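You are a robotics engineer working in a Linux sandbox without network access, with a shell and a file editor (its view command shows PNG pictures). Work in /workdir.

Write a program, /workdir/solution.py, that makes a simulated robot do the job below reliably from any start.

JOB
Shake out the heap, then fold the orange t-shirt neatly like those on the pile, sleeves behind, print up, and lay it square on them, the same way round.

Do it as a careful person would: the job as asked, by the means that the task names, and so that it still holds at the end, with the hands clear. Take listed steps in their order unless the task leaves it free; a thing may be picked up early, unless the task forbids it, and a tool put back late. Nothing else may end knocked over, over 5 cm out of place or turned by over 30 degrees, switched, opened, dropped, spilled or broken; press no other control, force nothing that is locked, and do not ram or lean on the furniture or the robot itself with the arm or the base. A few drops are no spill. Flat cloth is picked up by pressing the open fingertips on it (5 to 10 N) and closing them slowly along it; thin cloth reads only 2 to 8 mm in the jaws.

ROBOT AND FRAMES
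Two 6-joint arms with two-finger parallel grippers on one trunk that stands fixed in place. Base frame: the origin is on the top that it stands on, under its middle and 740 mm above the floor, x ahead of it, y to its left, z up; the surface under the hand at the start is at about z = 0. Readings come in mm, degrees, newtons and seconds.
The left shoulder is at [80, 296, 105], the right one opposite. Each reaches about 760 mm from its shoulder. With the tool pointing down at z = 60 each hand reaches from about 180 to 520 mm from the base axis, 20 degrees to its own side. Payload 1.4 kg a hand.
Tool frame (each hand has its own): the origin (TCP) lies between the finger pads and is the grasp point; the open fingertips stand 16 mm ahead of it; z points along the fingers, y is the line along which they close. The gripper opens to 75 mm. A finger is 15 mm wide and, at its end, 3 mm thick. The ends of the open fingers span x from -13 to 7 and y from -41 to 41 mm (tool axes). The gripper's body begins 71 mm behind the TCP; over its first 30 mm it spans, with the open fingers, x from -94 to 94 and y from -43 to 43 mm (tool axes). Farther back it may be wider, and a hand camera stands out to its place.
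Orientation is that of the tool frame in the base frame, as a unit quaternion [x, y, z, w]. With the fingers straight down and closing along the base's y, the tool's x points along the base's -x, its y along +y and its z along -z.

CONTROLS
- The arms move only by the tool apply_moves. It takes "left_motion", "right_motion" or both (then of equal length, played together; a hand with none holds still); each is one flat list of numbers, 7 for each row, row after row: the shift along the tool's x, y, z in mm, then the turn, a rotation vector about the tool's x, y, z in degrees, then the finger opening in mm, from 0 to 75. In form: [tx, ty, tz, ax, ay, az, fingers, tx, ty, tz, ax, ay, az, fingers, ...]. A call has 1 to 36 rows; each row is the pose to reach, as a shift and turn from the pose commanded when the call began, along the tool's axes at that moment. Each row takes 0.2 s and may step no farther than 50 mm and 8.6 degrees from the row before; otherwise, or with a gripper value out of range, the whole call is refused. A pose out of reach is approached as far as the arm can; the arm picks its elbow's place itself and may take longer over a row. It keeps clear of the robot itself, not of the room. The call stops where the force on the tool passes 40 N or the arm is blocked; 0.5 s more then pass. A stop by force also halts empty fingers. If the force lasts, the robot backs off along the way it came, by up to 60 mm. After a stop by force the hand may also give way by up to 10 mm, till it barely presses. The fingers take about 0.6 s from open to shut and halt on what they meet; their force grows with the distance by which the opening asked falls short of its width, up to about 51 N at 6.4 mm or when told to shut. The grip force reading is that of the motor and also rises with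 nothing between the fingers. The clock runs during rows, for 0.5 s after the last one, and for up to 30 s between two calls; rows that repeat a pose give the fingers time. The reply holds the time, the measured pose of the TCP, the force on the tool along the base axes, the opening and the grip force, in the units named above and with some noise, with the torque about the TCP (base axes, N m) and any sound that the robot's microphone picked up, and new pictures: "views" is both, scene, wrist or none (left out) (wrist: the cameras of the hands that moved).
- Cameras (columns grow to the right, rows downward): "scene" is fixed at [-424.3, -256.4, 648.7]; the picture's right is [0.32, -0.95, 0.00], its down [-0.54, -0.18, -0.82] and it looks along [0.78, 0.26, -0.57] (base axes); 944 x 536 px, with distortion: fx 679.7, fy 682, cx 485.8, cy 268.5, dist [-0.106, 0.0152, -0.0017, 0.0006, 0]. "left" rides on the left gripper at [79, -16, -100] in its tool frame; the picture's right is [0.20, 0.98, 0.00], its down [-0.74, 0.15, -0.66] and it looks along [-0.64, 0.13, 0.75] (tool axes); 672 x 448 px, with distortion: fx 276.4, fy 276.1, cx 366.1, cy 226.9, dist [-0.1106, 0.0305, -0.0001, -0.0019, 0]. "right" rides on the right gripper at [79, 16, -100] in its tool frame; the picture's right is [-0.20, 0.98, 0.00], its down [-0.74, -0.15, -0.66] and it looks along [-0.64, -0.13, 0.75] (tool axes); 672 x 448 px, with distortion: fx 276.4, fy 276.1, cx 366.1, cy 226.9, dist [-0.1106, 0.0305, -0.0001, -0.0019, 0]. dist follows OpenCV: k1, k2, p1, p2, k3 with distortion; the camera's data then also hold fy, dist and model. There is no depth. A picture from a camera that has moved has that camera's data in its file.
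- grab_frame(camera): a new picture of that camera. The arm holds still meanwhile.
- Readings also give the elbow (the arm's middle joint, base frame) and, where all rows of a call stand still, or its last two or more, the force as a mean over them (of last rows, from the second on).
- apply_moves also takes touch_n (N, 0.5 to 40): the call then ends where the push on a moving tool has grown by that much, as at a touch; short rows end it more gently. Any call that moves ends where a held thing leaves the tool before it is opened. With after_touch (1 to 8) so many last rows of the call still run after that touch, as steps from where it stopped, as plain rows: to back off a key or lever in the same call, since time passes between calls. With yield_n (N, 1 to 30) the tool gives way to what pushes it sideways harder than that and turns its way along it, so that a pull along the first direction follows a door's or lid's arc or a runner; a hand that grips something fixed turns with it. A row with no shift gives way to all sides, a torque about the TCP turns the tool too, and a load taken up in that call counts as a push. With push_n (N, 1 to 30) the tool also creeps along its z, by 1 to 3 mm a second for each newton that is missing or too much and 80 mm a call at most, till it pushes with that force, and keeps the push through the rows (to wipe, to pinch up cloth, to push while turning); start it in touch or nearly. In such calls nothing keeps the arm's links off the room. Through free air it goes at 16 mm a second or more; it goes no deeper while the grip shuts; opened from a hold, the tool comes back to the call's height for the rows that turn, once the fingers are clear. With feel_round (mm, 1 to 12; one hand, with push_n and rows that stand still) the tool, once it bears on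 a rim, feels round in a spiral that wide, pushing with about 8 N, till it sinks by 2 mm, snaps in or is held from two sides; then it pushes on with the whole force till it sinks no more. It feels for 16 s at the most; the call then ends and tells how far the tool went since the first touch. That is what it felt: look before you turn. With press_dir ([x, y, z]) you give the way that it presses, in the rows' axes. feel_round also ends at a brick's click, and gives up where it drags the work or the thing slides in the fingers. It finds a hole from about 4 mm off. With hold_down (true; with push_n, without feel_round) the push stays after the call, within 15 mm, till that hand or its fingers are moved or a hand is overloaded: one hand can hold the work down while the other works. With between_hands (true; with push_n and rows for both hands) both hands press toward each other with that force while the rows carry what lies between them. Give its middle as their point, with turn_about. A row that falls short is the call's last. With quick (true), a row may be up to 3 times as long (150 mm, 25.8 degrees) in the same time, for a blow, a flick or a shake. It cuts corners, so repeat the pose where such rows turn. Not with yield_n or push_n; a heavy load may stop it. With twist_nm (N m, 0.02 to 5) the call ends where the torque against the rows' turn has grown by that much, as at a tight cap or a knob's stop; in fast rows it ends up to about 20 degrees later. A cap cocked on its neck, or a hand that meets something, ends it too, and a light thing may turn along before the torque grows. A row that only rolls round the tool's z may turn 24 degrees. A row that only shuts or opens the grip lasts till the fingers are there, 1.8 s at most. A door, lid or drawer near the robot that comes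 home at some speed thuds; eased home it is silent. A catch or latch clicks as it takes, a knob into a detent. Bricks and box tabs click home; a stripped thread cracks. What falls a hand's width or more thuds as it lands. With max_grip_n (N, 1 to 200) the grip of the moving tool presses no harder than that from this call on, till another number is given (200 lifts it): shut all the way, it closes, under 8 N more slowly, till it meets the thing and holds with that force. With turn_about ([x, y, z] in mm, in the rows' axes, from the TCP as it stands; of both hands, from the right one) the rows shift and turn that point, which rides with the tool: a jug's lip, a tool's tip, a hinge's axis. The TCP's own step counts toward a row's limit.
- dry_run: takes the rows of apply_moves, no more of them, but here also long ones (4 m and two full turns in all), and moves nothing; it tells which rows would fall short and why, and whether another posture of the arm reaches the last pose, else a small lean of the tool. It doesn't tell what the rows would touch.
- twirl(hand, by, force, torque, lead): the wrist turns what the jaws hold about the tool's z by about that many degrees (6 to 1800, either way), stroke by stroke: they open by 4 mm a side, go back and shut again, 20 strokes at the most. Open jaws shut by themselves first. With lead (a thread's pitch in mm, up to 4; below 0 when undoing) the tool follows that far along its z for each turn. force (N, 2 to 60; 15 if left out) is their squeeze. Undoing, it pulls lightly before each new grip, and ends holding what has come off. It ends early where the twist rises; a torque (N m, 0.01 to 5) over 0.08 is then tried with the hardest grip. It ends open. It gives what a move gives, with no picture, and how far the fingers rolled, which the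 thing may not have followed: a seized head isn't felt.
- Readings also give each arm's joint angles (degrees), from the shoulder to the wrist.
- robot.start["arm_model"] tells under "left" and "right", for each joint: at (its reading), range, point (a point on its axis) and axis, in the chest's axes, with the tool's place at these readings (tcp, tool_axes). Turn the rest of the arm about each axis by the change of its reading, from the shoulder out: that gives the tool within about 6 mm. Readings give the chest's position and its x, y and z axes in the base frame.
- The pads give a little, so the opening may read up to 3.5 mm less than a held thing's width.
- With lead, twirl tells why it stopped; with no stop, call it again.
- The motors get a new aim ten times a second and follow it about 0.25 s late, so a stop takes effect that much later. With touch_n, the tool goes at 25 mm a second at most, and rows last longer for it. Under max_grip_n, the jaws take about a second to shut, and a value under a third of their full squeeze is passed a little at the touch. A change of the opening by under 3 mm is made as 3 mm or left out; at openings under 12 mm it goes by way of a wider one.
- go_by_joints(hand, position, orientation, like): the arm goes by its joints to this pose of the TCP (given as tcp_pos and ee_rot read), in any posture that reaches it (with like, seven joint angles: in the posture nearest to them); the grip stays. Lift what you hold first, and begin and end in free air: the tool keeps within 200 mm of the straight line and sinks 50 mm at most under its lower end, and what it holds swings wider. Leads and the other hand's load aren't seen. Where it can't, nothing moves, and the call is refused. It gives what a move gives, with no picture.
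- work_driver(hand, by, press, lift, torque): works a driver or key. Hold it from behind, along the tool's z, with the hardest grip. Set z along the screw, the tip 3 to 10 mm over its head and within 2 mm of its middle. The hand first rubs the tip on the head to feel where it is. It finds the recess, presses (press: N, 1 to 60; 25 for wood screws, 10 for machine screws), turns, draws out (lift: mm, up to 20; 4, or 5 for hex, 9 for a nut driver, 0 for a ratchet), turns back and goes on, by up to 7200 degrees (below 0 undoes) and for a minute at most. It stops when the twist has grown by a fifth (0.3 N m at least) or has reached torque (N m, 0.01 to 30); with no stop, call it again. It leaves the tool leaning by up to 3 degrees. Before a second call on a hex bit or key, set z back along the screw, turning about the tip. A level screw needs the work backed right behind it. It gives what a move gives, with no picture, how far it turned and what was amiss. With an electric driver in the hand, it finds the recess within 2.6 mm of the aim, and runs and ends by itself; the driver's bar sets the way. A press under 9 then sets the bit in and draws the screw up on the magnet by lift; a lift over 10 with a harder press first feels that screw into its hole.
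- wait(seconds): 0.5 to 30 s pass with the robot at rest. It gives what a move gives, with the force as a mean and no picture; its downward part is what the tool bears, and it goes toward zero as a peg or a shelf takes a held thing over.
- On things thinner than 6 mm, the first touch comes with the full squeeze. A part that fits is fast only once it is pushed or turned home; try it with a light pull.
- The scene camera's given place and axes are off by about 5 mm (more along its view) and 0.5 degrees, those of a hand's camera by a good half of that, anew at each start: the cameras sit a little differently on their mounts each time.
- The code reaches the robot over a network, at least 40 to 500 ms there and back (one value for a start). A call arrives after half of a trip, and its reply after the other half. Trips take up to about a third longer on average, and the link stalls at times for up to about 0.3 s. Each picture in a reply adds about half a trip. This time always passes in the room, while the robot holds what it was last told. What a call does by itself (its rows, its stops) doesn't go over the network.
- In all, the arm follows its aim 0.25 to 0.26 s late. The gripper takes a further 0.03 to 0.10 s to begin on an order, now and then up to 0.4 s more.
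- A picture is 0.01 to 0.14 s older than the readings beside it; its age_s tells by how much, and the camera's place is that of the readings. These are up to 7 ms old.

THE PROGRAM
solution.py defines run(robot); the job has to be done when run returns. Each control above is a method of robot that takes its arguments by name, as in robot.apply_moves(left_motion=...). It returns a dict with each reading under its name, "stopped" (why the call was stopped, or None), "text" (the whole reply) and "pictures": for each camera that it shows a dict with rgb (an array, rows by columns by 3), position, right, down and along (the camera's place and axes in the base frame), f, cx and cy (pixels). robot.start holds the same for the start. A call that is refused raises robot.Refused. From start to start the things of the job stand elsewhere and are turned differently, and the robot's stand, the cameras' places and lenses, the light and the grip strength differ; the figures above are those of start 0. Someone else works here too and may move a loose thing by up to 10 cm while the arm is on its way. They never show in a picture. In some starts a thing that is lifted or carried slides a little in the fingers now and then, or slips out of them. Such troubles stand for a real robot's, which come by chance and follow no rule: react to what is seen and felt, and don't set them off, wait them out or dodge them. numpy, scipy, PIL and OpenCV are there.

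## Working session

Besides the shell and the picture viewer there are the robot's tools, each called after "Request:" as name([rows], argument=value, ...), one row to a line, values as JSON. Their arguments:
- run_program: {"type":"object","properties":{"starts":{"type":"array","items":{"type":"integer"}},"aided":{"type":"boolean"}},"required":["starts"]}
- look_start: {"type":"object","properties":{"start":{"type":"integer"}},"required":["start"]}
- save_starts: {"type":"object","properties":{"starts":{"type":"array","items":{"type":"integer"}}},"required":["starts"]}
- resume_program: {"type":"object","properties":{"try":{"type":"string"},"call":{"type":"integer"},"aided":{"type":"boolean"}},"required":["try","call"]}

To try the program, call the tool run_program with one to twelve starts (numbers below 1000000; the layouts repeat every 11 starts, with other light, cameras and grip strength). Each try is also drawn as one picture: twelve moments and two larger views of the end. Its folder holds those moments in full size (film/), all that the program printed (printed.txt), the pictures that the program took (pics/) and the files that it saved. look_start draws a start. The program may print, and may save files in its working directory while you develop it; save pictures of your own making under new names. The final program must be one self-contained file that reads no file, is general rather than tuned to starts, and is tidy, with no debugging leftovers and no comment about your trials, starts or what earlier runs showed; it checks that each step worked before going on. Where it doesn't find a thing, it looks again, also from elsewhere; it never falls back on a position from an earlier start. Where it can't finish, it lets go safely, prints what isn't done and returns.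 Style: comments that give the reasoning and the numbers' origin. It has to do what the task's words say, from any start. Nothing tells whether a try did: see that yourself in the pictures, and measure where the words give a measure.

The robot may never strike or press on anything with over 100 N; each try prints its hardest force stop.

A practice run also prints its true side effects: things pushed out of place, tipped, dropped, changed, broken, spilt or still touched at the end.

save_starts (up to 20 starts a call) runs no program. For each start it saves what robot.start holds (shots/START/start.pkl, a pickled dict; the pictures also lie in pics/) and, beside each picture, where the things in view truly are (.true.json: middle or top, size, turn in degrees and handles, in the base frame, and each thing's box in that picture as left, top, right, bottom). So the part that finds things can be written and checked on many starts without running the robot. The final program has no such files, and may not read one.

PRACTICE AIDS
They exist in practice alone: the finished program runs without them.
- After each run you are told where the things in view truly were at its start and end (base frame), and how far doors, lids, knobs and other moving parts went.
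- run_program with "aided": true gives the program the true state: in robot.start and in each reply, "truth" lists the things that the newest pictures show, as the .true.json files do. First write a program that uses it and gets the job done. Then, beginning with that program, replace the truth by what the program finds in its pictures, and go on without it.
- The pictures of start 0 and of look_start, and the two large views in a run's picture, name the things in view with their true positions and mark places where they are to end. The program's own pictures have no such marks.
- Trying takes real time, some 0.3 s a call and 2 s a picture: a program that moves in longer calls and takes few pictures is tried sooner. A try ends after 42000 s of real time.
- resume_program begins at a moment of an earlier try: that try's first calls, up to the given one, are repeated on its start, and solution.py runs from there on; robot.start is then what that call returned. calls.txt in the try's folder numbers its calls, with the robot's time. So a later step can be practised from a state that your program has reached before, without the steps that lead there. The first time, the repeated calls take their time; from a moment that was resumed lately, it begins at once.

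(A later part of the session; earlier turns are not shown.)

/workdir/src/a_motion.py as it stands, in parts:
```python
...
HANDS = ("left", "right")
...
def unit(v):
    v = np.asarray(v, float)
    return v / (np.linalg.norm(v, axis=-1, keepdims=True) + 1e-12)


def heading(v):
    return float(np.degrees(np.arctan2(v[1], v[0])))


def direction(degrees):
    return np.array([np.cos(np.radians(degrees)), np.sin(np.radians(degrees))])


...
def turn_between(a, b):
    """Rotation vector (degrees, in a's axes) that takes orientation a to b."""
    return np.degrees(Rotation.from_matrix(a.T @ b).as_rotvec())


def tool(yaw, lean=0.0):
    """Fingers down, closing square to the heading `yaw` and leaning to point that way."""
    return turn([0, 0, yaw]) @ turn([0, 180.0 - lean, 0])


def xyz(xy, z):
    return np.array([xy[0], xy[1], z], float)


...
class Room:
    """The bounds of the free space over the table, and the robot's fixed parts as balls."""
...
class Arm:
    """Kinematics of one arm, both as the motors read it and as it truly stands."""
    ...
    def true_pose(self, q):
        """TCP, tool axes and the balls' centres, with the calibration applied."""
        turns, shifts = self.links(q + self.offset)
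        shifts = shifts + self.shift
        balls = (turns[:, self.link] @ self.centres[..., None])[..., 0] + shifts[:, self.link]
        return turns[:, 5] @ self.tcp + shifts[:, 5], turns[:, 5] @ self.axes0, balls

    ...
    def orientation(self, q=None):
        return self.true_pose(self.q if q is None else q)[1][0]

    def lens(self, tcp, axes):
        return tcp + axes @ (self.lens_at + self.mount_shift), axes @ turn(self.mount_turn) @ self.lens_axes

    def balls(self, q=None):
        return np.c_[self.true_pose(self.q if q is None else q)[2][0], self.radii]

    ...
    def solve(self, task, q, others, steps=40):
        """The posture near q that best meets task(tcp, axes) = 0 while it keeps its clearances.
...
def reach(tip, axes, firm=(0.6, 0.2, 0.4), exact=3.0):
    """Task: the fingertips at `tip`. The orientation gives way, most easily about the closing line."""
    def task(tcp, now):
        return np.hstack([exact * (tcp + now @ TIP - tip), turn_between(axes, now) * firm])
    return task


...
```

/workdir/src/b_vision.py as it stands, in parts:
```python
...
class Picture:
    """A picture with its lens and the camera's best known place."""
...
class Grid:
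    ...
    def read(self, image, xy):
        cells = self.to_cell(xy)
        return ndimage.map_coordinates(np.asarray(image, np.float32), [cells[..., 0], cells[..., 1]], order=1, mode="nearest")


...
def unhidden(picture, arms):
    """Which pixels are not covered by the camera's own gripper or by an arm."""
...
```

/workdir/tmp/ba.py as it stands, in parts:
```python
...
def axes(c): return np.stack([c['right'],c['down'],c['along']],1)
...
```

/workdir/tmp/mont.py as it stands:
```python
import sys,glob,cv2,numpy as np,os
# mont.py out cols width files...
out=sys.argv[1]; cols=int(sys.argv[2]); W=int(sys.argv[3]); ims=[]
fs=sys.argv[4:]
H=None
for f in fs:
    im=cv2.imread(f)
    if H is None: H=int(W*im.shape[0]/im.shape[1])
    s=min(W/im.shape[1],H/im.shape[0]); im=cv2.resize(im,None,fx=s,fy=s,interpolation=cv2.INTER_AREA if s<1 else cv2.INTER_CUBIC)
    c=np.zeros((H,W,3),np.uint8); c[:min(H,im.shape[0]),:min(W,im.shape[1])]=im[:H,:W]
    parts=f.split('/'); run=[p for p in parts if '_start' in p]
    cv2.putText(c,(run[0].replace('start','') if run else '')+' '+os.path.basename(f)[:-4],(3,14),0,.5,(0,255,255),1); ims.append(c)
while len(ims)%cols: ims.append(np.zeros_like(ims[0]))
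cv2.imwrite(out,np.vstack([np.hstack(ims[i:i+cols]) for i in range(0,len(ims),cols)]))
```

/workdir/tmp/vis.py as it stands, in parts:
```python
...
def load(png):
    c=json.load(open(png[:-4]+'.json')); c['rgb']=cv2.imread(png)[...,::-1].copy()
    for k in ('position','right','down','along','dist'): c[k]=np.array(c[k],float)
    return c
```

View /workdir/start0/pics/000_scene.png

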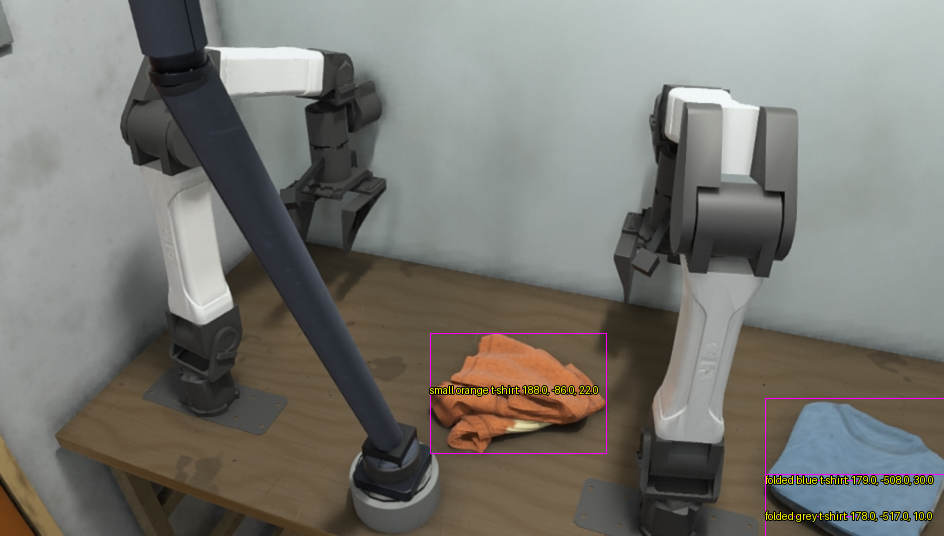

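```bash
cd /workdir; cat dev/lib0.py dev/lib1.py dev/e2.py; ls runs/004_start0 runs/004_start0/pics runs/004_start0/film; cat runs/004_start0/calls.txt | cut -c1-150; cat runs/004_start0/printed.txt | cut -c1-400 | tail -30
```

```text
import numpy as np, cv2, pickle, time, os, json
from scipy.spatial.transform import Rotation as Rot
from scipy.optimize import minimize

class Kin:
    def __init__(s,m,chest=(0,0,105)):
        k=[0,1,3,4,5,6]
        s.at=np.array(m['at'])[k]; s.axis=np.array(m['axis'])[k]; s.axis/=np.linalg.norm(s.axis,axis=1)[:,None]
        s.pt=np.array(m['point'])[k]+chest; s.rng=np.array(m['range'])[k]
        s.tcp=np.array(m['tcp'])+chest; s.R=Rot.from_matrix(np.array(m['tool_axes']).T).as_matrix()
    def fk(s,q,full=False):
        R=np.eye(3); t=np.zeros(3); ax=[];pt=[]
        rs=Rot.from_rotvec(s.axis*np.radians(q-s.at)[:,None]).as_matrix()
        for i in range(6):
            ax.append(R@s.axis[i]); pt.append(R@s.pt[i]+t)
            r=rs[i]
            t=t+R@(s.pt[i]-r@s.pt[i]); R=R@r
        if full: return R@s.tcp+t,R@s.R,np.array(ax),np.array(pt)
        return R@s.tcp+t,R@s.R
    def ik(s,p,R,q0=None,n=60):
        q=(s.at if q0 is None else np.array(q0,float)).copy()
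        for _ in range(n):
            a,B,ax,pt=s.fk(q,True)
            e=np.r_[p-a,200*Rot.from_matrix(R@B.T).as_rotvec()]
            if np.abs(e).max()<.2: break
            J=np.vstack([np.cross(ax,a-pt).T,200*ax.T])
            d=np.degrees(np.linalg.solve(J.T@J+100*np.eye(6),J.T@e)); d*=min(1,20/np.abs(d).max())
            q=np.clip(q+d,s.rng[:,0],s.rng[:,1])
        return q,np.abs(e).max()
def tool(yaw=0,pitch=0,roll=0):
    return (Rot.from_euler('z',yaw,degrees=True)*Rot.from_euler('y',-pitch,degrees=True)*Rot.from_euler('y',180,degrees=True)*Rot.from_euler('z',roll,degrees=True)).as_matrix()
SIDES=('left','right')
class Bot:
    def __init__(s,robot):
        s.r=robot; s.last=robot.start; s.n=0; s.t0=time.time()
        am=robot.start.get('arm_model') or pickle.load(open('/workdir/shots/0/start.pkl','rb'))['arm_model']
        s.kin={h:Kin(am[h]) for h in SIDES}
        s.cmd={h:s.pose(h) for h in SIDES}; s.open={h:(75. if s.last[h+'_opening']>20 else 0.) for h in SIDES}
    def pose(s,h): return np.array(s.last[h+'_tcp_pos']),Rot.from_quat(s.last[h+'_ee_rot']).as_matrix()
    def q(s,h): return np.array(s.last[h+'_joint angles'])[[0,1,3,4,5,6]]
    def log(s,tag,hs=SIDES):
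        L=s.last
        print('[%s] t=%.1f wall=%.0f stop=%s'%(tag,L['time'],time.time()-s.t0,L['stopped']),*['\n    %s p=%s err=%s F=%s op=%.1f gf=%.1f q=%s'%(h[0],L[h+'_tcp_pos'],(s.pose(h)[0]-s.cmd[h][0]).round(1),L[h+'_ft_force'],L[h+'_opening'],L[h+'_grip_force'],s.q(h).round().astype(int)) for h in hs])
    def rows(s,tracks,**kw):
        a={}
        for h,tr in tracks.items():
            p0,R0=s.cmd[h]
            a[h+'_motion']=[float(v) for p,R,o in tr for v in np.r_[R0.T@(p-p0),np.degrees(Rot.from_matrix(R0.T@R).as_rotvec()),o]]
        s.last=s.r.apply_moves(**a,**kw)
        for h,tr in tracks.items():
            s.cmd[h]=(np.array(tr[-1][0],float),tr[-1][1]); s.open[h]=tr[-1][2]
            if s.last['stopped']: s.cmd[h]=s.pose(h)
        if s.last['stopped']: print('STOP',s.last['stopped'])
        return s.last
    def play(s,tracks,**kw):
        n=len(next(iter(tracks.values())))
        for i in range(0,n,36):
            s.rows({h:t[i:i+36] for h,t in tracks.items()},**kw)
            if s.last['stopped']: break
    def path(s,wps,step=40,turn=8):
        # wps: list of dict hand->(p,R,o) ; None keeps
        hs=[h for h in SIDES if any(h in w for w in wps)]
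        cur={h:(s.cmd[h][0],s.cmd[h][1],s.open[h]) for h in hs}; tr={h:[] for h in hs}
        for w in wps:
            nxt={}
            for h in hs:
                g=list(w.get(h,()))+[None]*3
                nxt[h]=tuple(cur[h][i] if g[i] is None else (np.array(g[i],float) if i<2 else g[i]) for i in range(3))
            rv={h:Rot.from_matrix(cur[h][1].T@nxt[h][1]).as_rotvec() for h in hs}
            n=w.get('n',1)
            for h in hs: n=max(n,int(np.ceil(np.linalg.norm(nxt[h][0]-cur[h][0])/w.get('step',step))),int(np.ceil(np.degrees(np.linalg.norm(rv[h]))/w.get('turn',turn))))
            for h in hs:
                for k in range(1,n+1):
                    f=k/n; tr[h].append((cur[h][0]+f*(nxt[h][0]-cur[h][0]),cur[h][1]@Rot.from_rotvec(rv[h]*f).as_matrix(),cur[h][2]+f*(nxt[h][2]-cur[h][2])))
            cur=nxt
        return tr
    def go(s,*wps,step=40,turn=8,**kw): s.play(s.path(wps,step,turn),**kw)
    def joints(s,goal):
        # joint-space move through Cartesian rows
        q0={h:s.kin[h].ik(*s.cmd[h],s.q(h))[0] for h in goal}
        n=2
        while True:
            tr={h:[(*s.kin[h].fk(q0[h]+(np.array(goal[h])-q0[h])*k/n),s.open[h]) for k in range(1,n+1)] for h in goal}
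            ok=True
            for h,t in tr.items():
                pv=s.cmd[h]
                for p,R,o in t:
                    if np.linalg.norm(p-pv[0])>47 or np.degrees(Rot.from_matrix(pv[1].T@R).magnitude())>8.2: ok=False
                    pv=(p,R)
            if ok or n>100: break
            n+=1
        s.play(tr)
    def snap(s,cam,tag=''):
        r=s.r.grab_frame(camera=cam)
        if r.get('truth'):
            for t in (r['truth']['things'] if isinstance(r['truth'],dict) else r['truth']):
                if 'orange' in t['name']: print('   truth',tag,{k:t[k] for k in t if k not in('box','name','corners')})
        return r['pictures'][cam]

BASE={'left':np.array([60.,300]),'right':np.array([60.,-300])}
SG={'left':1,'right':-1}
OTHER={'left':'right','right':'left'}
def head(h,p): d=np.array(p[:2])-BASE[h]; return np.degrees(np.arctan2(d[1],d[0]))
def at(h,p,pitch=0,roll=0,o=None): return (np.array(p,float),tool(head(h,p),pitch,roll),o)
VIEW={'left':[36,2,68,85,54,115],'right':[36,2,68,85,54,115]}
HOME=[-10,-10,100,75,90,0]
def shirt(r):
    for t in r.get('truth') or []:
        if 'orange' in t['name']: return t
def pinch(b,h,xy,roll=0,o=45,z0=90,push=6):
    b.go({h:at(h,[*xy,z0],0,roll,o)},{h:at(h,[*xy,20],0,roll,o)}); b.log('down',[h])
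    p,R=b.cmd[h]
    tr=[(p+[0,0,0.0],R,o)]*3+[(p+[0,0,-.3*k],R,o*(1-k/6)) for k in range(1,7)]+[(p+[0,0,-1.8],R,0)]*2
    b.rows({h:tr},push_n=push); b.log('pinch',[h]); print(b.last['text'].split('chest axes')[1][55:])
    b.cmd[h]=(b.pose(h)[0],R)
def shake(b,hs,amp=110,n=2):
    tr={h:[(b.cmd[h][0]+[0,0,-amp*d],b.cmd[h][1],0) for d in [1,0]*n+[0]] for h in hs}
    b.rows(tr,quick=True); b.log('shake',hs)
def pics(b,tag,*cams):
    for c in cams: b.snap(c,tag)
def hang_lay(b,h,roll=0):
    s=SG[h]
    p=b.cmd[h][0]
    b.go({h:at(h,[p[0],p[1],120],5,roll)},{h:at(h,[250,0,350],60,0)},{h:at(h,[260,-s*100,540],90,0)}); b.log('lift',[h])
    shake(b,[h]); pics(b,'hang','scene',OTHER[h])
    b.go({h:at(h,[260,-s*180,440],80,0)},{h:at(h,[260,s*50,200],35,0)},{h:at(h,[260,s*270,40],0,0)}); b.log('lay',[h])
    b.go({h:(None,None,40)},{h:at(h,[260,s*300,120],0,0,75)})
    b.joints({h:VIEW[h]}); b.log('view',[h]); pics(b,'laid',h,'scene')
def run(robot):
    b=Bot(robot); t=shirt(robot.start); C=np.array(t['own_corners']); cen=np.array(t['centre'])
    lay={188:'A',171:'B',169:'C',172:'D'}[int(cen[0])]; print(lay)
    def inw(p,d=12): v=cen[:2]-p[:2]; return p[:2]+d*v/np.linalg.norm(v)
    if lay=='A':
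        pinch(b,'left',inw(C[2])); pics(b,'l','left')
        b.go({'left':at('left',[200,90,50])})
        t=shirt(b.r.grab_frame(camera='scene')); C=np.array(t['own_corners']); cen=np.array(t['centre'])
        pinch(b,'right',inw(C[3])); pics(b,'r','right')
        b.go({h:at(h,[230,SG[h]*140,130],10) for h in SIDES},{h:at(h,[250,SG[h]*160,430],70) for h in SIDES}); b.log('up')
        shake(b,SIDES); pics(b,'hang','scene','left')
        b.go({h:([250,SG[h]*260,430],) for h in SIDES},touch_n=4); b.log('stretch'); pics(b,'stretch','scene')
        shake(b,SIDES); pics(b,'hang','scene','left')
        w=(b.cmd['left'][0][1]-b.cmd['right'][0][1])/2-5
        b.go({h:at(h,[200,SG[h]*w,400],65) for h in SIDES},{h:at(h,[200,SG[h]*w,280],45) for h in SIDES},{h:at(h,[390,SG[h]*w,40],30) for h in SIDES}); b.log('lay')
        b.go({h:(None,None,40) for h in SIDES},{h:at(h,[300,SG[h]*300,130],10,0,75) for h in SIDES})
        b.joints({'left':VIEW['left']}); pics(b,'laid','left','scene')
        return
    b.joints({'left':[20,-20,80,85,90,0]})
    if lay=='B':
        pinch(b,'right',cen[:2]); hang_lay(b,'right')
        t=shirt(b.r.grab_frame(camera='scene')); C=np.array(t['own_corners']); cen=np.array(t['centre'])
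        b.joints({'right':[20,-20,80,85,90,0]})
        pinch(b,'left',inw(C[np.argmax(C[:,1])])); hang_lay(b,'left')
    if lay=='C':
        pinch(b,'right',inw(C[0])); hang_lay(b,'right')
    if lay=='D':
        pinch(b,'right',inw(C[3])); hang_lay(b,'right')
runs/004_start0:
calls.txt
film
film.png
pics
printed.txt
solution.py

runs/004_start0/film:
00_0s.png
01_11s.png
02_13s.png
03_19s.png
04_21s.png
05_26s.png
06_26s.png
07_27s.png
08_29s.png
09_34s.png
10_35s.png
11_35s.png

runs/004_start0/pics:
000_left.json
000_left.png
000_right.json
000_right.png
000_scene.json
000_scene.png
004_left.json
004_left.png
006_scene.json
006_scene.png
009_right.json
009_right.png
013_scene.json
013_scene.png
014_left.json
014_left.png
017_scene.json
017_scene.png
019_scene.json
019_scene.png
020_left.json
020_left.png
025_left.json
025_left.png
026_scene.json
026_scene.png
1 3.0 s apply_moves
2 11.3 s apply_moves
3 11.5 s grab_frame
4 12.8 s apply_moves
5 13.0 s grab_frame
6 15.0 s apply_moves
7 15.9 s apply_moves
8 16.1 s grab_frame
9 19.2 s apply_moves
10 21.0 s apply_moves
11 21.2 s grab_frame
12 21.5 s grab_frame
13 26.3 s apply_moves
14 26.5 s grab_frame
15 28.4 s apply_moves
16 28.6 s grab_frame
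17 28.8 s grab_frame
18 30.0 s apply_moves
19 31.3 s apply_moves
20 34.5 s apply_moves
21 34.7 s grab_frame
22 35.0 s grab_frame

   truth l {'centre': [185.0, -85.0, 20.0], 'top_z': 58.0, 'own_corners': [[277.0, -77.0, 2.0], [207.0, -13.0, 2.0], [149.0, 4.0, 0.0], [207.0, -190.0, 1.0]], 'lies_open': 0.23, 'neck': [98.0, -25.0, 6.0]}
[down] t=15.0 wall=257 stop=None 
    r p=[211.5, -130.9, 97.6] err=[ 19.1 -24.1  77.6] F=[1.7, 1.2, 0.7] op=49.8 gf=0.0 q=[ 47   0 111  69  90   2]
[pinch] t=15.9 wall=268 stop=None 
    r p=[211.4, -130.4, 96.4] err=[ 19.  -23.6  78.2] F=[0.3, 0.9, 0.9] op=44.8 gf=0.0 q=[ 48   0 111  69  90   2]

   truth r {'centre': [234.0, -2.0, 24.0], 'top_z': 75.0, 'own_corners': [[318.0, -37.0, 2.0], [272.0, 73.0, 2.0], [211.0, 99.0, 17.0], [188.0, -118.0, 1.0]], 'lies_open': 0.24, 'neck': [178.0, 84.0, 6.0]}
[up] t=19.2 wall=321 stop=None 
    l p=[251.5, 163.0, 414.4] err=[  1.5   3.  -15.6] F=[-0.4, -1.2, 2.1] op=5.6 gf=6.0 q=[ 34 -30  78  64  88  -1] 
    r p=[244.6, -164.8, 426.3] err=[-5.4 -4.8 -3.7] F=[1.1, -1.2, -0.4] op=0.0 gf=36.0 q=[ 50 -28  73  68 111   9]
[shake] t=21.0 wall=347 stop=None 
    l p=[252.4, 160.3, 414.8] err=[  2.4   0.3 -15.2] F=[0.8, 1.0, -1.9] op=5.6 gf=6.5 q=[ 35 -30  79  62  88   0] 
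    r p=[248.9, -167.9, 428.3] err=[-1.1 -7.9 -1.7] F=[1.1, -1.4, -2.7] op=0.0 gf=35.6 q=[ 48 -28  73  67 110   8]
   truth hang {'centre': [271.0, 129.0, 343.0], 'top_z': 463.0, 'own_corners': [[350.0, 195.0, 291.0], [290.0, 187.0, 409.0], [270.0, 155.0, 396.0], [272.0, 98.0, 120.0]], 'lies_open': 0.12, 'neck': [284.0, 177.0, 314.0]}
   truth hang {'centre': [274.0, 124.0, 344.0], 'top_z': 463.0, 'own_corners': [[348.0, 198.0, 292.0], [290.0, 187.0, 409.0], [270.0, 155.0, 396.0], [287.0, 77.0, 123.0]], 'lies_open': 0.12, 'neck': [285.0, 176.0, 313.0]}
[stretch] t=26.3 wall=416 stop=None 
    l p=[253.7, 262.1, 415.1] err=[  3.7   2.1 -14.9] F=[0.2, -2.0, -2.5] op=5.6 gf=5.3 q=[-29 -24  68  89  31 -37] 
    r p=[239.2, -269.4, 437.4] err=[-10.8  -9.4   7.4] F=[1.6, 1.1, -2.3] op=0.0 gf=35.0 q=[-31 -28  65  84  38 -28]
   truth stretch {'centre': [272.0, 221.0, 352.0], 'top_z': 470.0, 'own_corners': [[346.0, 291.0, 297.0], [290.0, 282.0, 414.0], [270.0, 249.0, 403.0], [279.0, 177.0, 130.0]], 'lies_open': 0.12, 'neck': [284.0, 270.0, 321.0]}
[shake] t=28.4 wall=446 stop=None 
    l p=[252.4, 260.8, 415.0] err=[  2.4   0.8 -15. ] F=[0.6, -0.5, -1.3] op=5.6 gf=5.8 q=[-29 -25  68  88  32 -37] 
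    r p=[237.8, -267.7, 438.8] err=[-12.2  -7.7   8.8] F=[0.0, 0.3, -1.5] op=0.0 gf=35.9 q=[-31 -28  64  85  38 -28]
   truth hang {'centre': [268.0, 222.0, 351.0], 'top_z': 471.0, 'own_corners': [[348.0, 283.0, 296.0], [289.0, 281.0, 414.0], [269.0, 248.0, 403.0], [268.0, 186.0, 128.0]], 'lies_open': 0.12, 'neck': [283.0, 267.0, 320.0]}
   truth hang {'centre': [270.0, 221.0, 351.0], 'top_z': 470.0, 'own_corners': [[344.0, 291.0, 297.0], [288.0, 281.0, 414.0], [269.0, 248.0, 403.0], [281.0, 181.0, 129.0]], 'lies_open': 0.12, 'neck': [281.0, 273.0, 323.0]}
[lay] t=30.0 wall=474 stop=None 
    l p=[219.3, 257.6, 397.2] err=[-170.7    2.6  357.2] F=[-0.7, 0.8, 1.0] op=5.6 gf=5.6 q=[-21 -36  77  82  49 -21] 
    r p=[200.9, -258.1, 410.5] err=[-189.1   -3.1  370.5] F=[0.4, -0.7, 1.9] op=0.0 gf=35.3 q=[ 11 -38  72  80  84  -3]
   truth laid {'centre': [247.0, 190.0, 21.0], 'top_z': 71.0, 'own_corners': [[245.0, 291.0, 14.0], [344.0, 220.0, 12.0], [148.0, 264.0, 11.0], [251.0, 168.0, 1.0]], 'lies_open': 0.24, 'neck': [179.0, 264.0, 11.0]}
   truth laid {'centre': [247.0, 190.0, 21.0], 'top_z': 71.0, 'own_corners': [[245.0, 291.0, 14.0], [344.0, 220.0, 12.0], [148.0, 264.0, 11.0], [251.0, 168.0, 1.0]], 'lies_open': 0.24, 'neck': [179.0, 264.0, 11.0]}
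```

```bash
cd /workdir; ls runs/004_start2/pics/*.png; python3 tmp/mont.py tmp/a.png 3 620 runs/004_start2/pics/0[0-9][1-9]*.png runs/004_start2/pics/0[1-9]0*.png 2>&1 | tail -2
```

```text
runs/004_start2/pics/000_left.png
runs/004_start2/pics/000_right.png
runs/004_start2/pics/000_scene.png
runs/004_start2/pics/008_scene.png
runs/004_start2/pics/009_left.png
runs/004_start2/pics/014_right.png
runs/004_start2/pics/015_scene.png
runs/004_start2/pics/016_scene.png
runs/004_start2/pics/024_scene.png
runs/004_start2/pics/025_right.png
runs/004_start2/pics/030_left.png
runs/004_start2/pics/031_scene.png
```

View /workdir/tmp/a.png

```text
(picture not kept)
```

```bash
cd /workdir/tmp; cat > t2.py <<'EOF'
import sys,pickle,time
exec(open('/workdir/src/a_motion.py').read()+open('/workdir/src/b_vision.py').read())
np.set_printoptions(suppress=True,linewidth=170,precision=1)
s=pickle.load(open('../shots/0/start.pkl','rb')); room=Room(); room.far=445; arms={h:Arm(h,s,room) for h in HANDS}
a=arms['left']; print(a.limits.T, a.points, a.axes)
far=np.array([[0,-2000,0,1.]])
def lean_of(R): 
    z=R[:,2]; return np.degrees(np.arccos(-z[2])), heading(z), heading(R[:,1])
for z in (5,150,300,380):
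  for x in (90,120,150,200,300,380,410):
    for y in (130,190):
        tip=np.array([x,y,z],float); hd=heading(tip[:2]-a.base)
        q0=a.zero.copy(); q0[0]=-hd; q0[5]=0
        q,c,cr=a.solve(reach(tip,tool(hd,np.interp(z,[100,400],[0,55]))),q0,far)
        print(x,y,z,'q',q.round(),'cost %.0f crowd %.1f'%(c,cr),'err',(a.tip(q)-tip).round(),'lean,hd,close',np.round(lean_of(a.orientation(q))))
EOF
python3 t2.py
```

```text
[[-146.  -86.    4.  -86.    4. -116.]
 [ 171.  116.  173.   86.  176.  116.]] [[ 59.9 299.9  64.2]
 [ 79.5 296.  105.1]
 [ 99.1 292.1 368.4]
 [346.4 242.9 359.3]
 [384.  235.5 284.6]
 [344.6 243.2 250. ]] [[ 0.   0.  -1. ]
 [ 0.2  1.   0. ]
 [ 0.2  1.   0. ]
 [ 0.2  1.   0. ]
 [ 1.  -0.2 -0. ]
 [ 0.   0.   1. ]]
90 130 5 q [ 80.  -8. 136.  52.  90.   0.] cost 0 crowd 0.0 err [ 0. -0. -0.] lean,hd,close [  0. 100.  10.]
90 190 5 q [ 77.  -4. 138.  62.  97.  23.] cost 108 crowd 0.6 err [-0. -0. -0.] lean,hd,close [17. 79. 34.]
120 130 5 q [ 71.  -6. 135.  51.  90.   0.] cost 0 crowd 0.0 err [ 0. -0. -0.] lean,hd,close [  0. 109.  19.]
120 190 5 q [ 63.  -3. 136.  61.  96.  20.] cost 79 crowd 0.6 err [-0. -0. -0.] lean,hd,close [15. 95. 45.]
150 130 5 q [ 62.  -3. 132.  51.  90.   0.] cost 0 crowd 0.0 err [ 0. -0. -0.] lean,hd,close [  0. 118.  28.]
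150 190 5 q [ 51.   8. 128.  64.  90.   0.] cost 17 crowd 0.2 err [ 0. -0. -0.] lean,hd,close [ 21. 129.  39.]
200 130 5 q [ 50.   3. 126.  51.  90.   0.] cost 0 crowd 0.0 err [ 0. -0.  0.] lean,hd,close [  0. 130.  40.]
200 190 5 q [ 38.  -6. 135.  51.  90.   0.] cost 0 crowd 0.0 err [ 0. -0. -0.] lean,hd,close [  0. 142.  52.]
300 130 5 q [ 35.  18. 108.  54.  90.   0.] cost 0 crowd 0.0 err [-0.  0.  0.] lean,hd,close [  0. -35.  55.]
300 190 5 q [ 25.  10. 117.  51.  90.   0.] cost 0 crowd 0.0 err [-0.  0. -0.] lean,hd,close [  2. -21.  65.]
380 130 5 q [ 29.   8. 124.  21.  92.   1.] cost 32 crowd 0.2 err [-0. -0.  0.] lean,hd,close [ 28. -24.  63.]
380 190 5 q [ 20.   4. 127.  22.  91.   1.] cost 29 crowd 0.1 err [-0. -0.  0.] lean,hd,close [ 27. -16.  72.]
410 130 5 q [ 28.   4. 136.  -4.  94.   2.] cost 81 crowd 0.3 err [-0. -0.  0.] lean,hd,close [ 44. -22.  66.]
410 190 5 q [ 19.   0. 139.  -1.  93.   2.] cost 72 crowd 0.2 err [-0. -0.  0.] lean,hd,close [ 42. -14.  75.]
90 130 150 q [ 80. -21. 111.  80.  90.   0.] cost 0 crowd 0.0 err [-0.  0.  0.] lean,hd,close [  9. -80.  10.]
90 190 150 q [ 62. -24. 115.  90.  82.  -1.] cost 352 crowd 8.0 err [ 1. -1. -1.] lean,hd,close [   8. -156.   28.]
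120 130 150 q [ 71. -19. 110.  80.  90.   0.] cost 0 crowd 0.0 err [ 0. -0.  0.] lean,hd,close [  9. -71.  19.]
120 190 150 q [ 51. -27. 115.  87.  82.  -5.] cost 40 crowd 1.9 err [ 0. -0. -0.] lean,hd,close [   9. -112.   33.]
150 130 150 q [ 62. -16. 109.  79.  90.   0.] cost 0 crowd 0.0 err [ 0. -0.  0.] lean,hd,close [  9. -62.  28.]
150 190 150 q [ 51. -27. 115.  83.  90.  -0.] cost 0 crowd 0.0 err [ 0. -0.  0.] lean,hd,close [  9. -51.  39.]
200 130 150 q [ 50. -11. 104.  77.  90.   0.] cost 0 crowd 0.0 err [ 0. -0.  0.] lean,hd,close [  9. -50.  40.]
200 190 150 q [ 38. -20. 111.  80.  90.   0.] cost 0 crowd 0.0 err [ 0. -0.  0.] lean,hd,close [  9. -38.  52.]
300 130 150 q [35.  5. 89. 77. 90.  0.] cost 0 crowd 0.0 err [-0.  0. -0.] lean,hd,close [  9. -35.  55.]
300 190 150 q [25. -1. 96. 76. 90.  0.] cost 0 crowd 0.0 err [-0.  0. -0.] lean,hd,close [  9. -25.  65.]
380 130 150 q [29.  1. 96. 54. 92.  1.] cost 15 crowd 0.1 err [-0. -0.  0.] lean,hd,close [ 28. -25.  63.]
380 190 150 q [19. -2. 99. 56. 91.  1.] cost 12 crowd 0.1 err [-0. -0.  0.] lean,hd,close [ 27. -17.  72.]
410 130 150 q [ 27.  -7. 112.  31.  93.   2.] cost 52 crowd 0.2 err [-0. -0. -0.] lean,hd,close [ 44. -22.  66.]
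410 190 150 q [ 18. -10. 113.  35.  92.   2.] cost 45 crowd 0.2 err [-0. -0.  0.] lean,hd,close [ 42. -15.  74.]
90 130 300 q [ 22. -55. 111.  74.  30. -32.] cost 66 crowd 0.0 err [0. 0. 0.] lean,hd,close [ 71. -87.   3.]
90 190 300 q [ 20. -61. 100.  86.  53. -29.] cost 70 crowd 0.5 err [ 0. -0. -0.] lean,hd,close [ 63. -62.  25.]
120 130 300 q [ 22. -54. 111.  68.  37. -25.] cost 73 crowd 0.0 err [0. 0. 0.] lean,hd,close [ 70. -80.  11.]
120 190 300 q [ 22. -52.  97.  86.  59. -24.] cost 16 crowd 0.1 err [ 0. -0. -0.] lean,hd,close [ 56. -60.  30.]
150 130 300 q [ 37. -29.  87.  86.  60. -14.] cost 78 crowd 0.4 err [0. 0. 0.] lean,hd,close [ 45. -81.  24.]
150 190 300 q [ 25. -44.  93.  86.  67. -16.] cost 14 crowd 0.0 err [0. 0. 0.] lean,hd,close [ 50. -56.  37.]
200 130 300 q [ 51. -21.  79.  86.  90.   0.] cost 0 crowd 0.0 err [-0. -0.  0.] lean,hd,close [ 36. -50.  40.]
200 190 300 q [ 33. -32.  86.  86.  85.  -3.] cost 2 crowd 0.1 err [ 0.  0. -0.] lean,hd,close [ 40. -41.  51.]
300 130 300 q [35. -8. 72. 80. 90.  0.] cost 0 crowd 0.0 err [-0.  0. -0.] lean,hd,close [ 37. -35.  55.]
300 190 300 q [ 25. -14.  76.  82.  90.   0.] cost 0 crowd 0.0 err [-0.  0. -0.] lean,hd,close [ 37. -25.  65.]
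380 130 300 q [28.  6. 57. 80. 90.  0.] cost 0 crowd 0.0 err [-0.  0. -0.] lean,hd,close [ 37. -28.  62.]
380 190 300 q [19.  1. 63. 79. 90.  0.] cost 0 crowd 0.0 err [-0.  0. -0.] lean,hd,close [ 37. -19.  71.]
410 130 300 q [26.  1. 69. 64. 91.  0.] cost 3 crowd 0.1 err [-0.  0.  0.] lean,hd,close [ 46. -25.  64.]
410 190 300 q [18. -1. 69. 69. 90.  0.] cost 2 crowd 0.0 err [-0.  0.  0.] lean,hd,close [ 43. -17.  73.]
90 130 380 q [ 24. -45.  88.  79.  34. -25.] cost 27 crowd 0.1 err [0. 0. 0.] lean,hd,close [ 73. -85.   6.]
90 190 380 q [ 21. -53.  81.  86.  55. -22.] cost 98 crowd 0.4 err [-0. -0. -0.] lean,hd,close [ 70. -59.  29.]
120 130 380 q [ 23. -49.  94.  68.  40. -16.] cost 32 crowd 0.0 err [ 0.  0. -0.] lean,hd,close [ 75. -75.  15.]
120 190 380 q [ 23. -47.  78.  86.  61. -18.] cost 20 crowd 0.2 err [-0. -0. -0.] lean,hd,close [ 66. -55.  33.]
150 130 380 q [ 23. -48.  96.  62.  46. -11.] cost 40 crowd 0.0 err [ 0.  0. -0.] lean,hd,close [ 75. -69.  22.]
150 190 380 q [ 17. -42.  77.  86.  61. -16.] cost 6 crowd 0.1 err [ 0. -0. -0.] lean,hd,close [ 63. -50.  40.]
200 130 380 q [ 45. -21.  64.  86.  83.  -2.] cost 3 crowd 0.1 err [0. 0. 0.] lean,hd,close [ 52. -54.  38.]
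200 190 380 q [ 32. -31.  70.  86.  84.  -3.] cost 2 crowd 0.0 err [ 0.  0. -0.] lean,hd,close [ 55. -40.  51.]
300 130 380 q [ 35. -10.  58.  80.  90.   0.] cost 0 crowd 0.0 err [-0.  0. -0.] lean,hd,close [ 51. -35.  55.]
300 190 380 q [ 25. -15.  61.  82.  90.   0.] cost 0 crowd 0.0 err [-0.  0. -0.] lean,hd,close [ 51. -25.  65.]
380 130 380 q [28.  4. 46. 79. 90.  0.] cost 0 crowd 0.0 err [-0.  0. -0.] lean,hd,close [ 51. -28.  62.]
380 190 380 q [19. -1. 51. 79. 90.  0.] cost 0 crowd 0.0 err [-0.  0. -0.] lean,hd,close [ 51. -19.  71.]
410 130 380 q [26. 11. 37. 81. 90.  0.] cost 0 crowd 0.0 err [-0.  0. -0.] lean,hd,close [ 51. -26.  64.]
410 190 380 q [17. 11. 34. 86. 90.  0.] cost 0 crowd 0.0 err [ 0. -0.  0.] lean,hd,close [ 49. -17.  73.]
```

```bash
cd /workdir/tmp; cat > t3.py <<'EOF'
import sys,pickle,time
exec(open('/workdir/src/a_motion.py').read()+open('/workdir/src/b_vision.py').read())
np.set_printoptions(suppress=True,linewidth=170,precision=1)
ims=[]
for st in (0,2,5,7):
    s=pickle.load(open(f'../shots/{st}/start.pkl','rb')); room=Room(); arms={h:Arm(h,s,room) for h in HANDS}
    print(st,[ (arms[h].lens_at.round(), s['pictures'][h]['f']) for h in HANDS])
    for h in HANDS:
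        p=Picture(s['pictures'][h],h,arms[h].zero); p.balls={k:arms[k].balls() for k in HANDS}; p.free=unhidden(p,arms)
        im=p.rgb[...,::-1].copy(); im=np.clip(255*(im/255.)**.6,0,255).astype(np.uint8)
        cs,_=cv2.findContours(p.free,cv2.RETR_LIST,cv2.CHAIN_APPROX_NONE); cv2.drawContours(im,cs,-1,(0,255,0),1)
        ims.append(im)
cv2.imwrite('a.png',np.vstack([np.hstack(ims[i:i+2]) for i in (0,2,4)]))
a=arms['left']; far=np.array([[0,-2000,0,1.]])
def view(place,down_heading,tilt=0):
    # camera looks down, picture's up toward heading
    up=xyz(direction(down_heading),0); along=np.array([0,0,-1.])*np.cos(np.radians(tilt))+up*np.sin(np.radians(tilt))
    down=unit(-up+along*(up@along)); R=np.stack([np.cross(down,along),down,along],1)
    def task(tcp,axes):
        pl=tcp+axes@a.lens_at
        return np.hstack([0.1*(pl-place),turn_between(R,axes@a.lens_axes)*[1,1,.3]])
    return task
for place,hd,tilt in (((245,170,470),-90,4),((245,150,480),-90,0),((245,200,450),-90,8),((245,120,500),-90,0),((150,150,450),-45,0),((100,150,450),0,0)):
    q,c,cr=a.solve(view(np.array(place,float),hd,tilt),np.array([36,2,68,85,54,115.]),far)
    tcp,ax,_=a.true_pose(q); pl,R=a.lens(tcp[0],ax[0]); print(place,hd,'q',q.round(),round(c),cr.round(1),pl.round(),'along',R[:,2].round(2),'up hd',round(heading(-R[:,1])),'tip',a.tip(q).round())
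EOF
python3 t3.py
```

```text
0 [(array([  79.,  -16., -100.]), 276.4), (array([  79.,   17., -100.]), 276.4)]
2 [(array([  79.,  -16., -100.]), 276.4), (array([  79.,   17., -100.]), 276.4)]
5 [(array([  78.,  -16., -100.]), 276.4), (array([  79.,   16., -100.]), 276.4)]
7 [(array([  79.,  -16., -100.]), 276.4), (array([  79.,   16., -100.]), 276.4)]
(245, 170, 470) -90 q [  9. -20.  95.  86.  47. 104.] 26 0.1 [248. 139. 447.] along [ 0.  -0.1 -1. ] up hd -81 tip [254. 113. 307.]
(245, 150, 480) -90 q [ 15. -19.  91.  86.  52. 110.] 29 0.2 [247. 120. 453.] along [ 0. -0. -1.] up hd -80 tip [252. 104. 312.]
(245, 200, 450) -90 q [  2. -20. 101.  86.  41.  95.] 28 0.1 [252. 165. 429.] along [ 0.  -0.2 -1. ] up hd -81 tip [258. 130. 291.]
(245, 120, 500) -90 q [ 21. -16.  84.  86.  54. 116.] 24 0.2 [244.  97. 472.] along [ 0. -0. -1.] up hd -81 tip [250.  80. 330.]
(150, 150, 450) -45 q [  1. -45. 112.  86.  55. 116.] 67 0.3 [189. 176. 411.] along [ 0.1 -0.  -1. ] up hd -61 tip [202. 163. 270.]
(100, 150, 450) 0 q [-28. -59. 123.  86.  54. 116.] 328 0.7 [189. 230. 379.] along [ 0.1  0.  -1. ] up hd -32 tip [215. 228. 239.]
```

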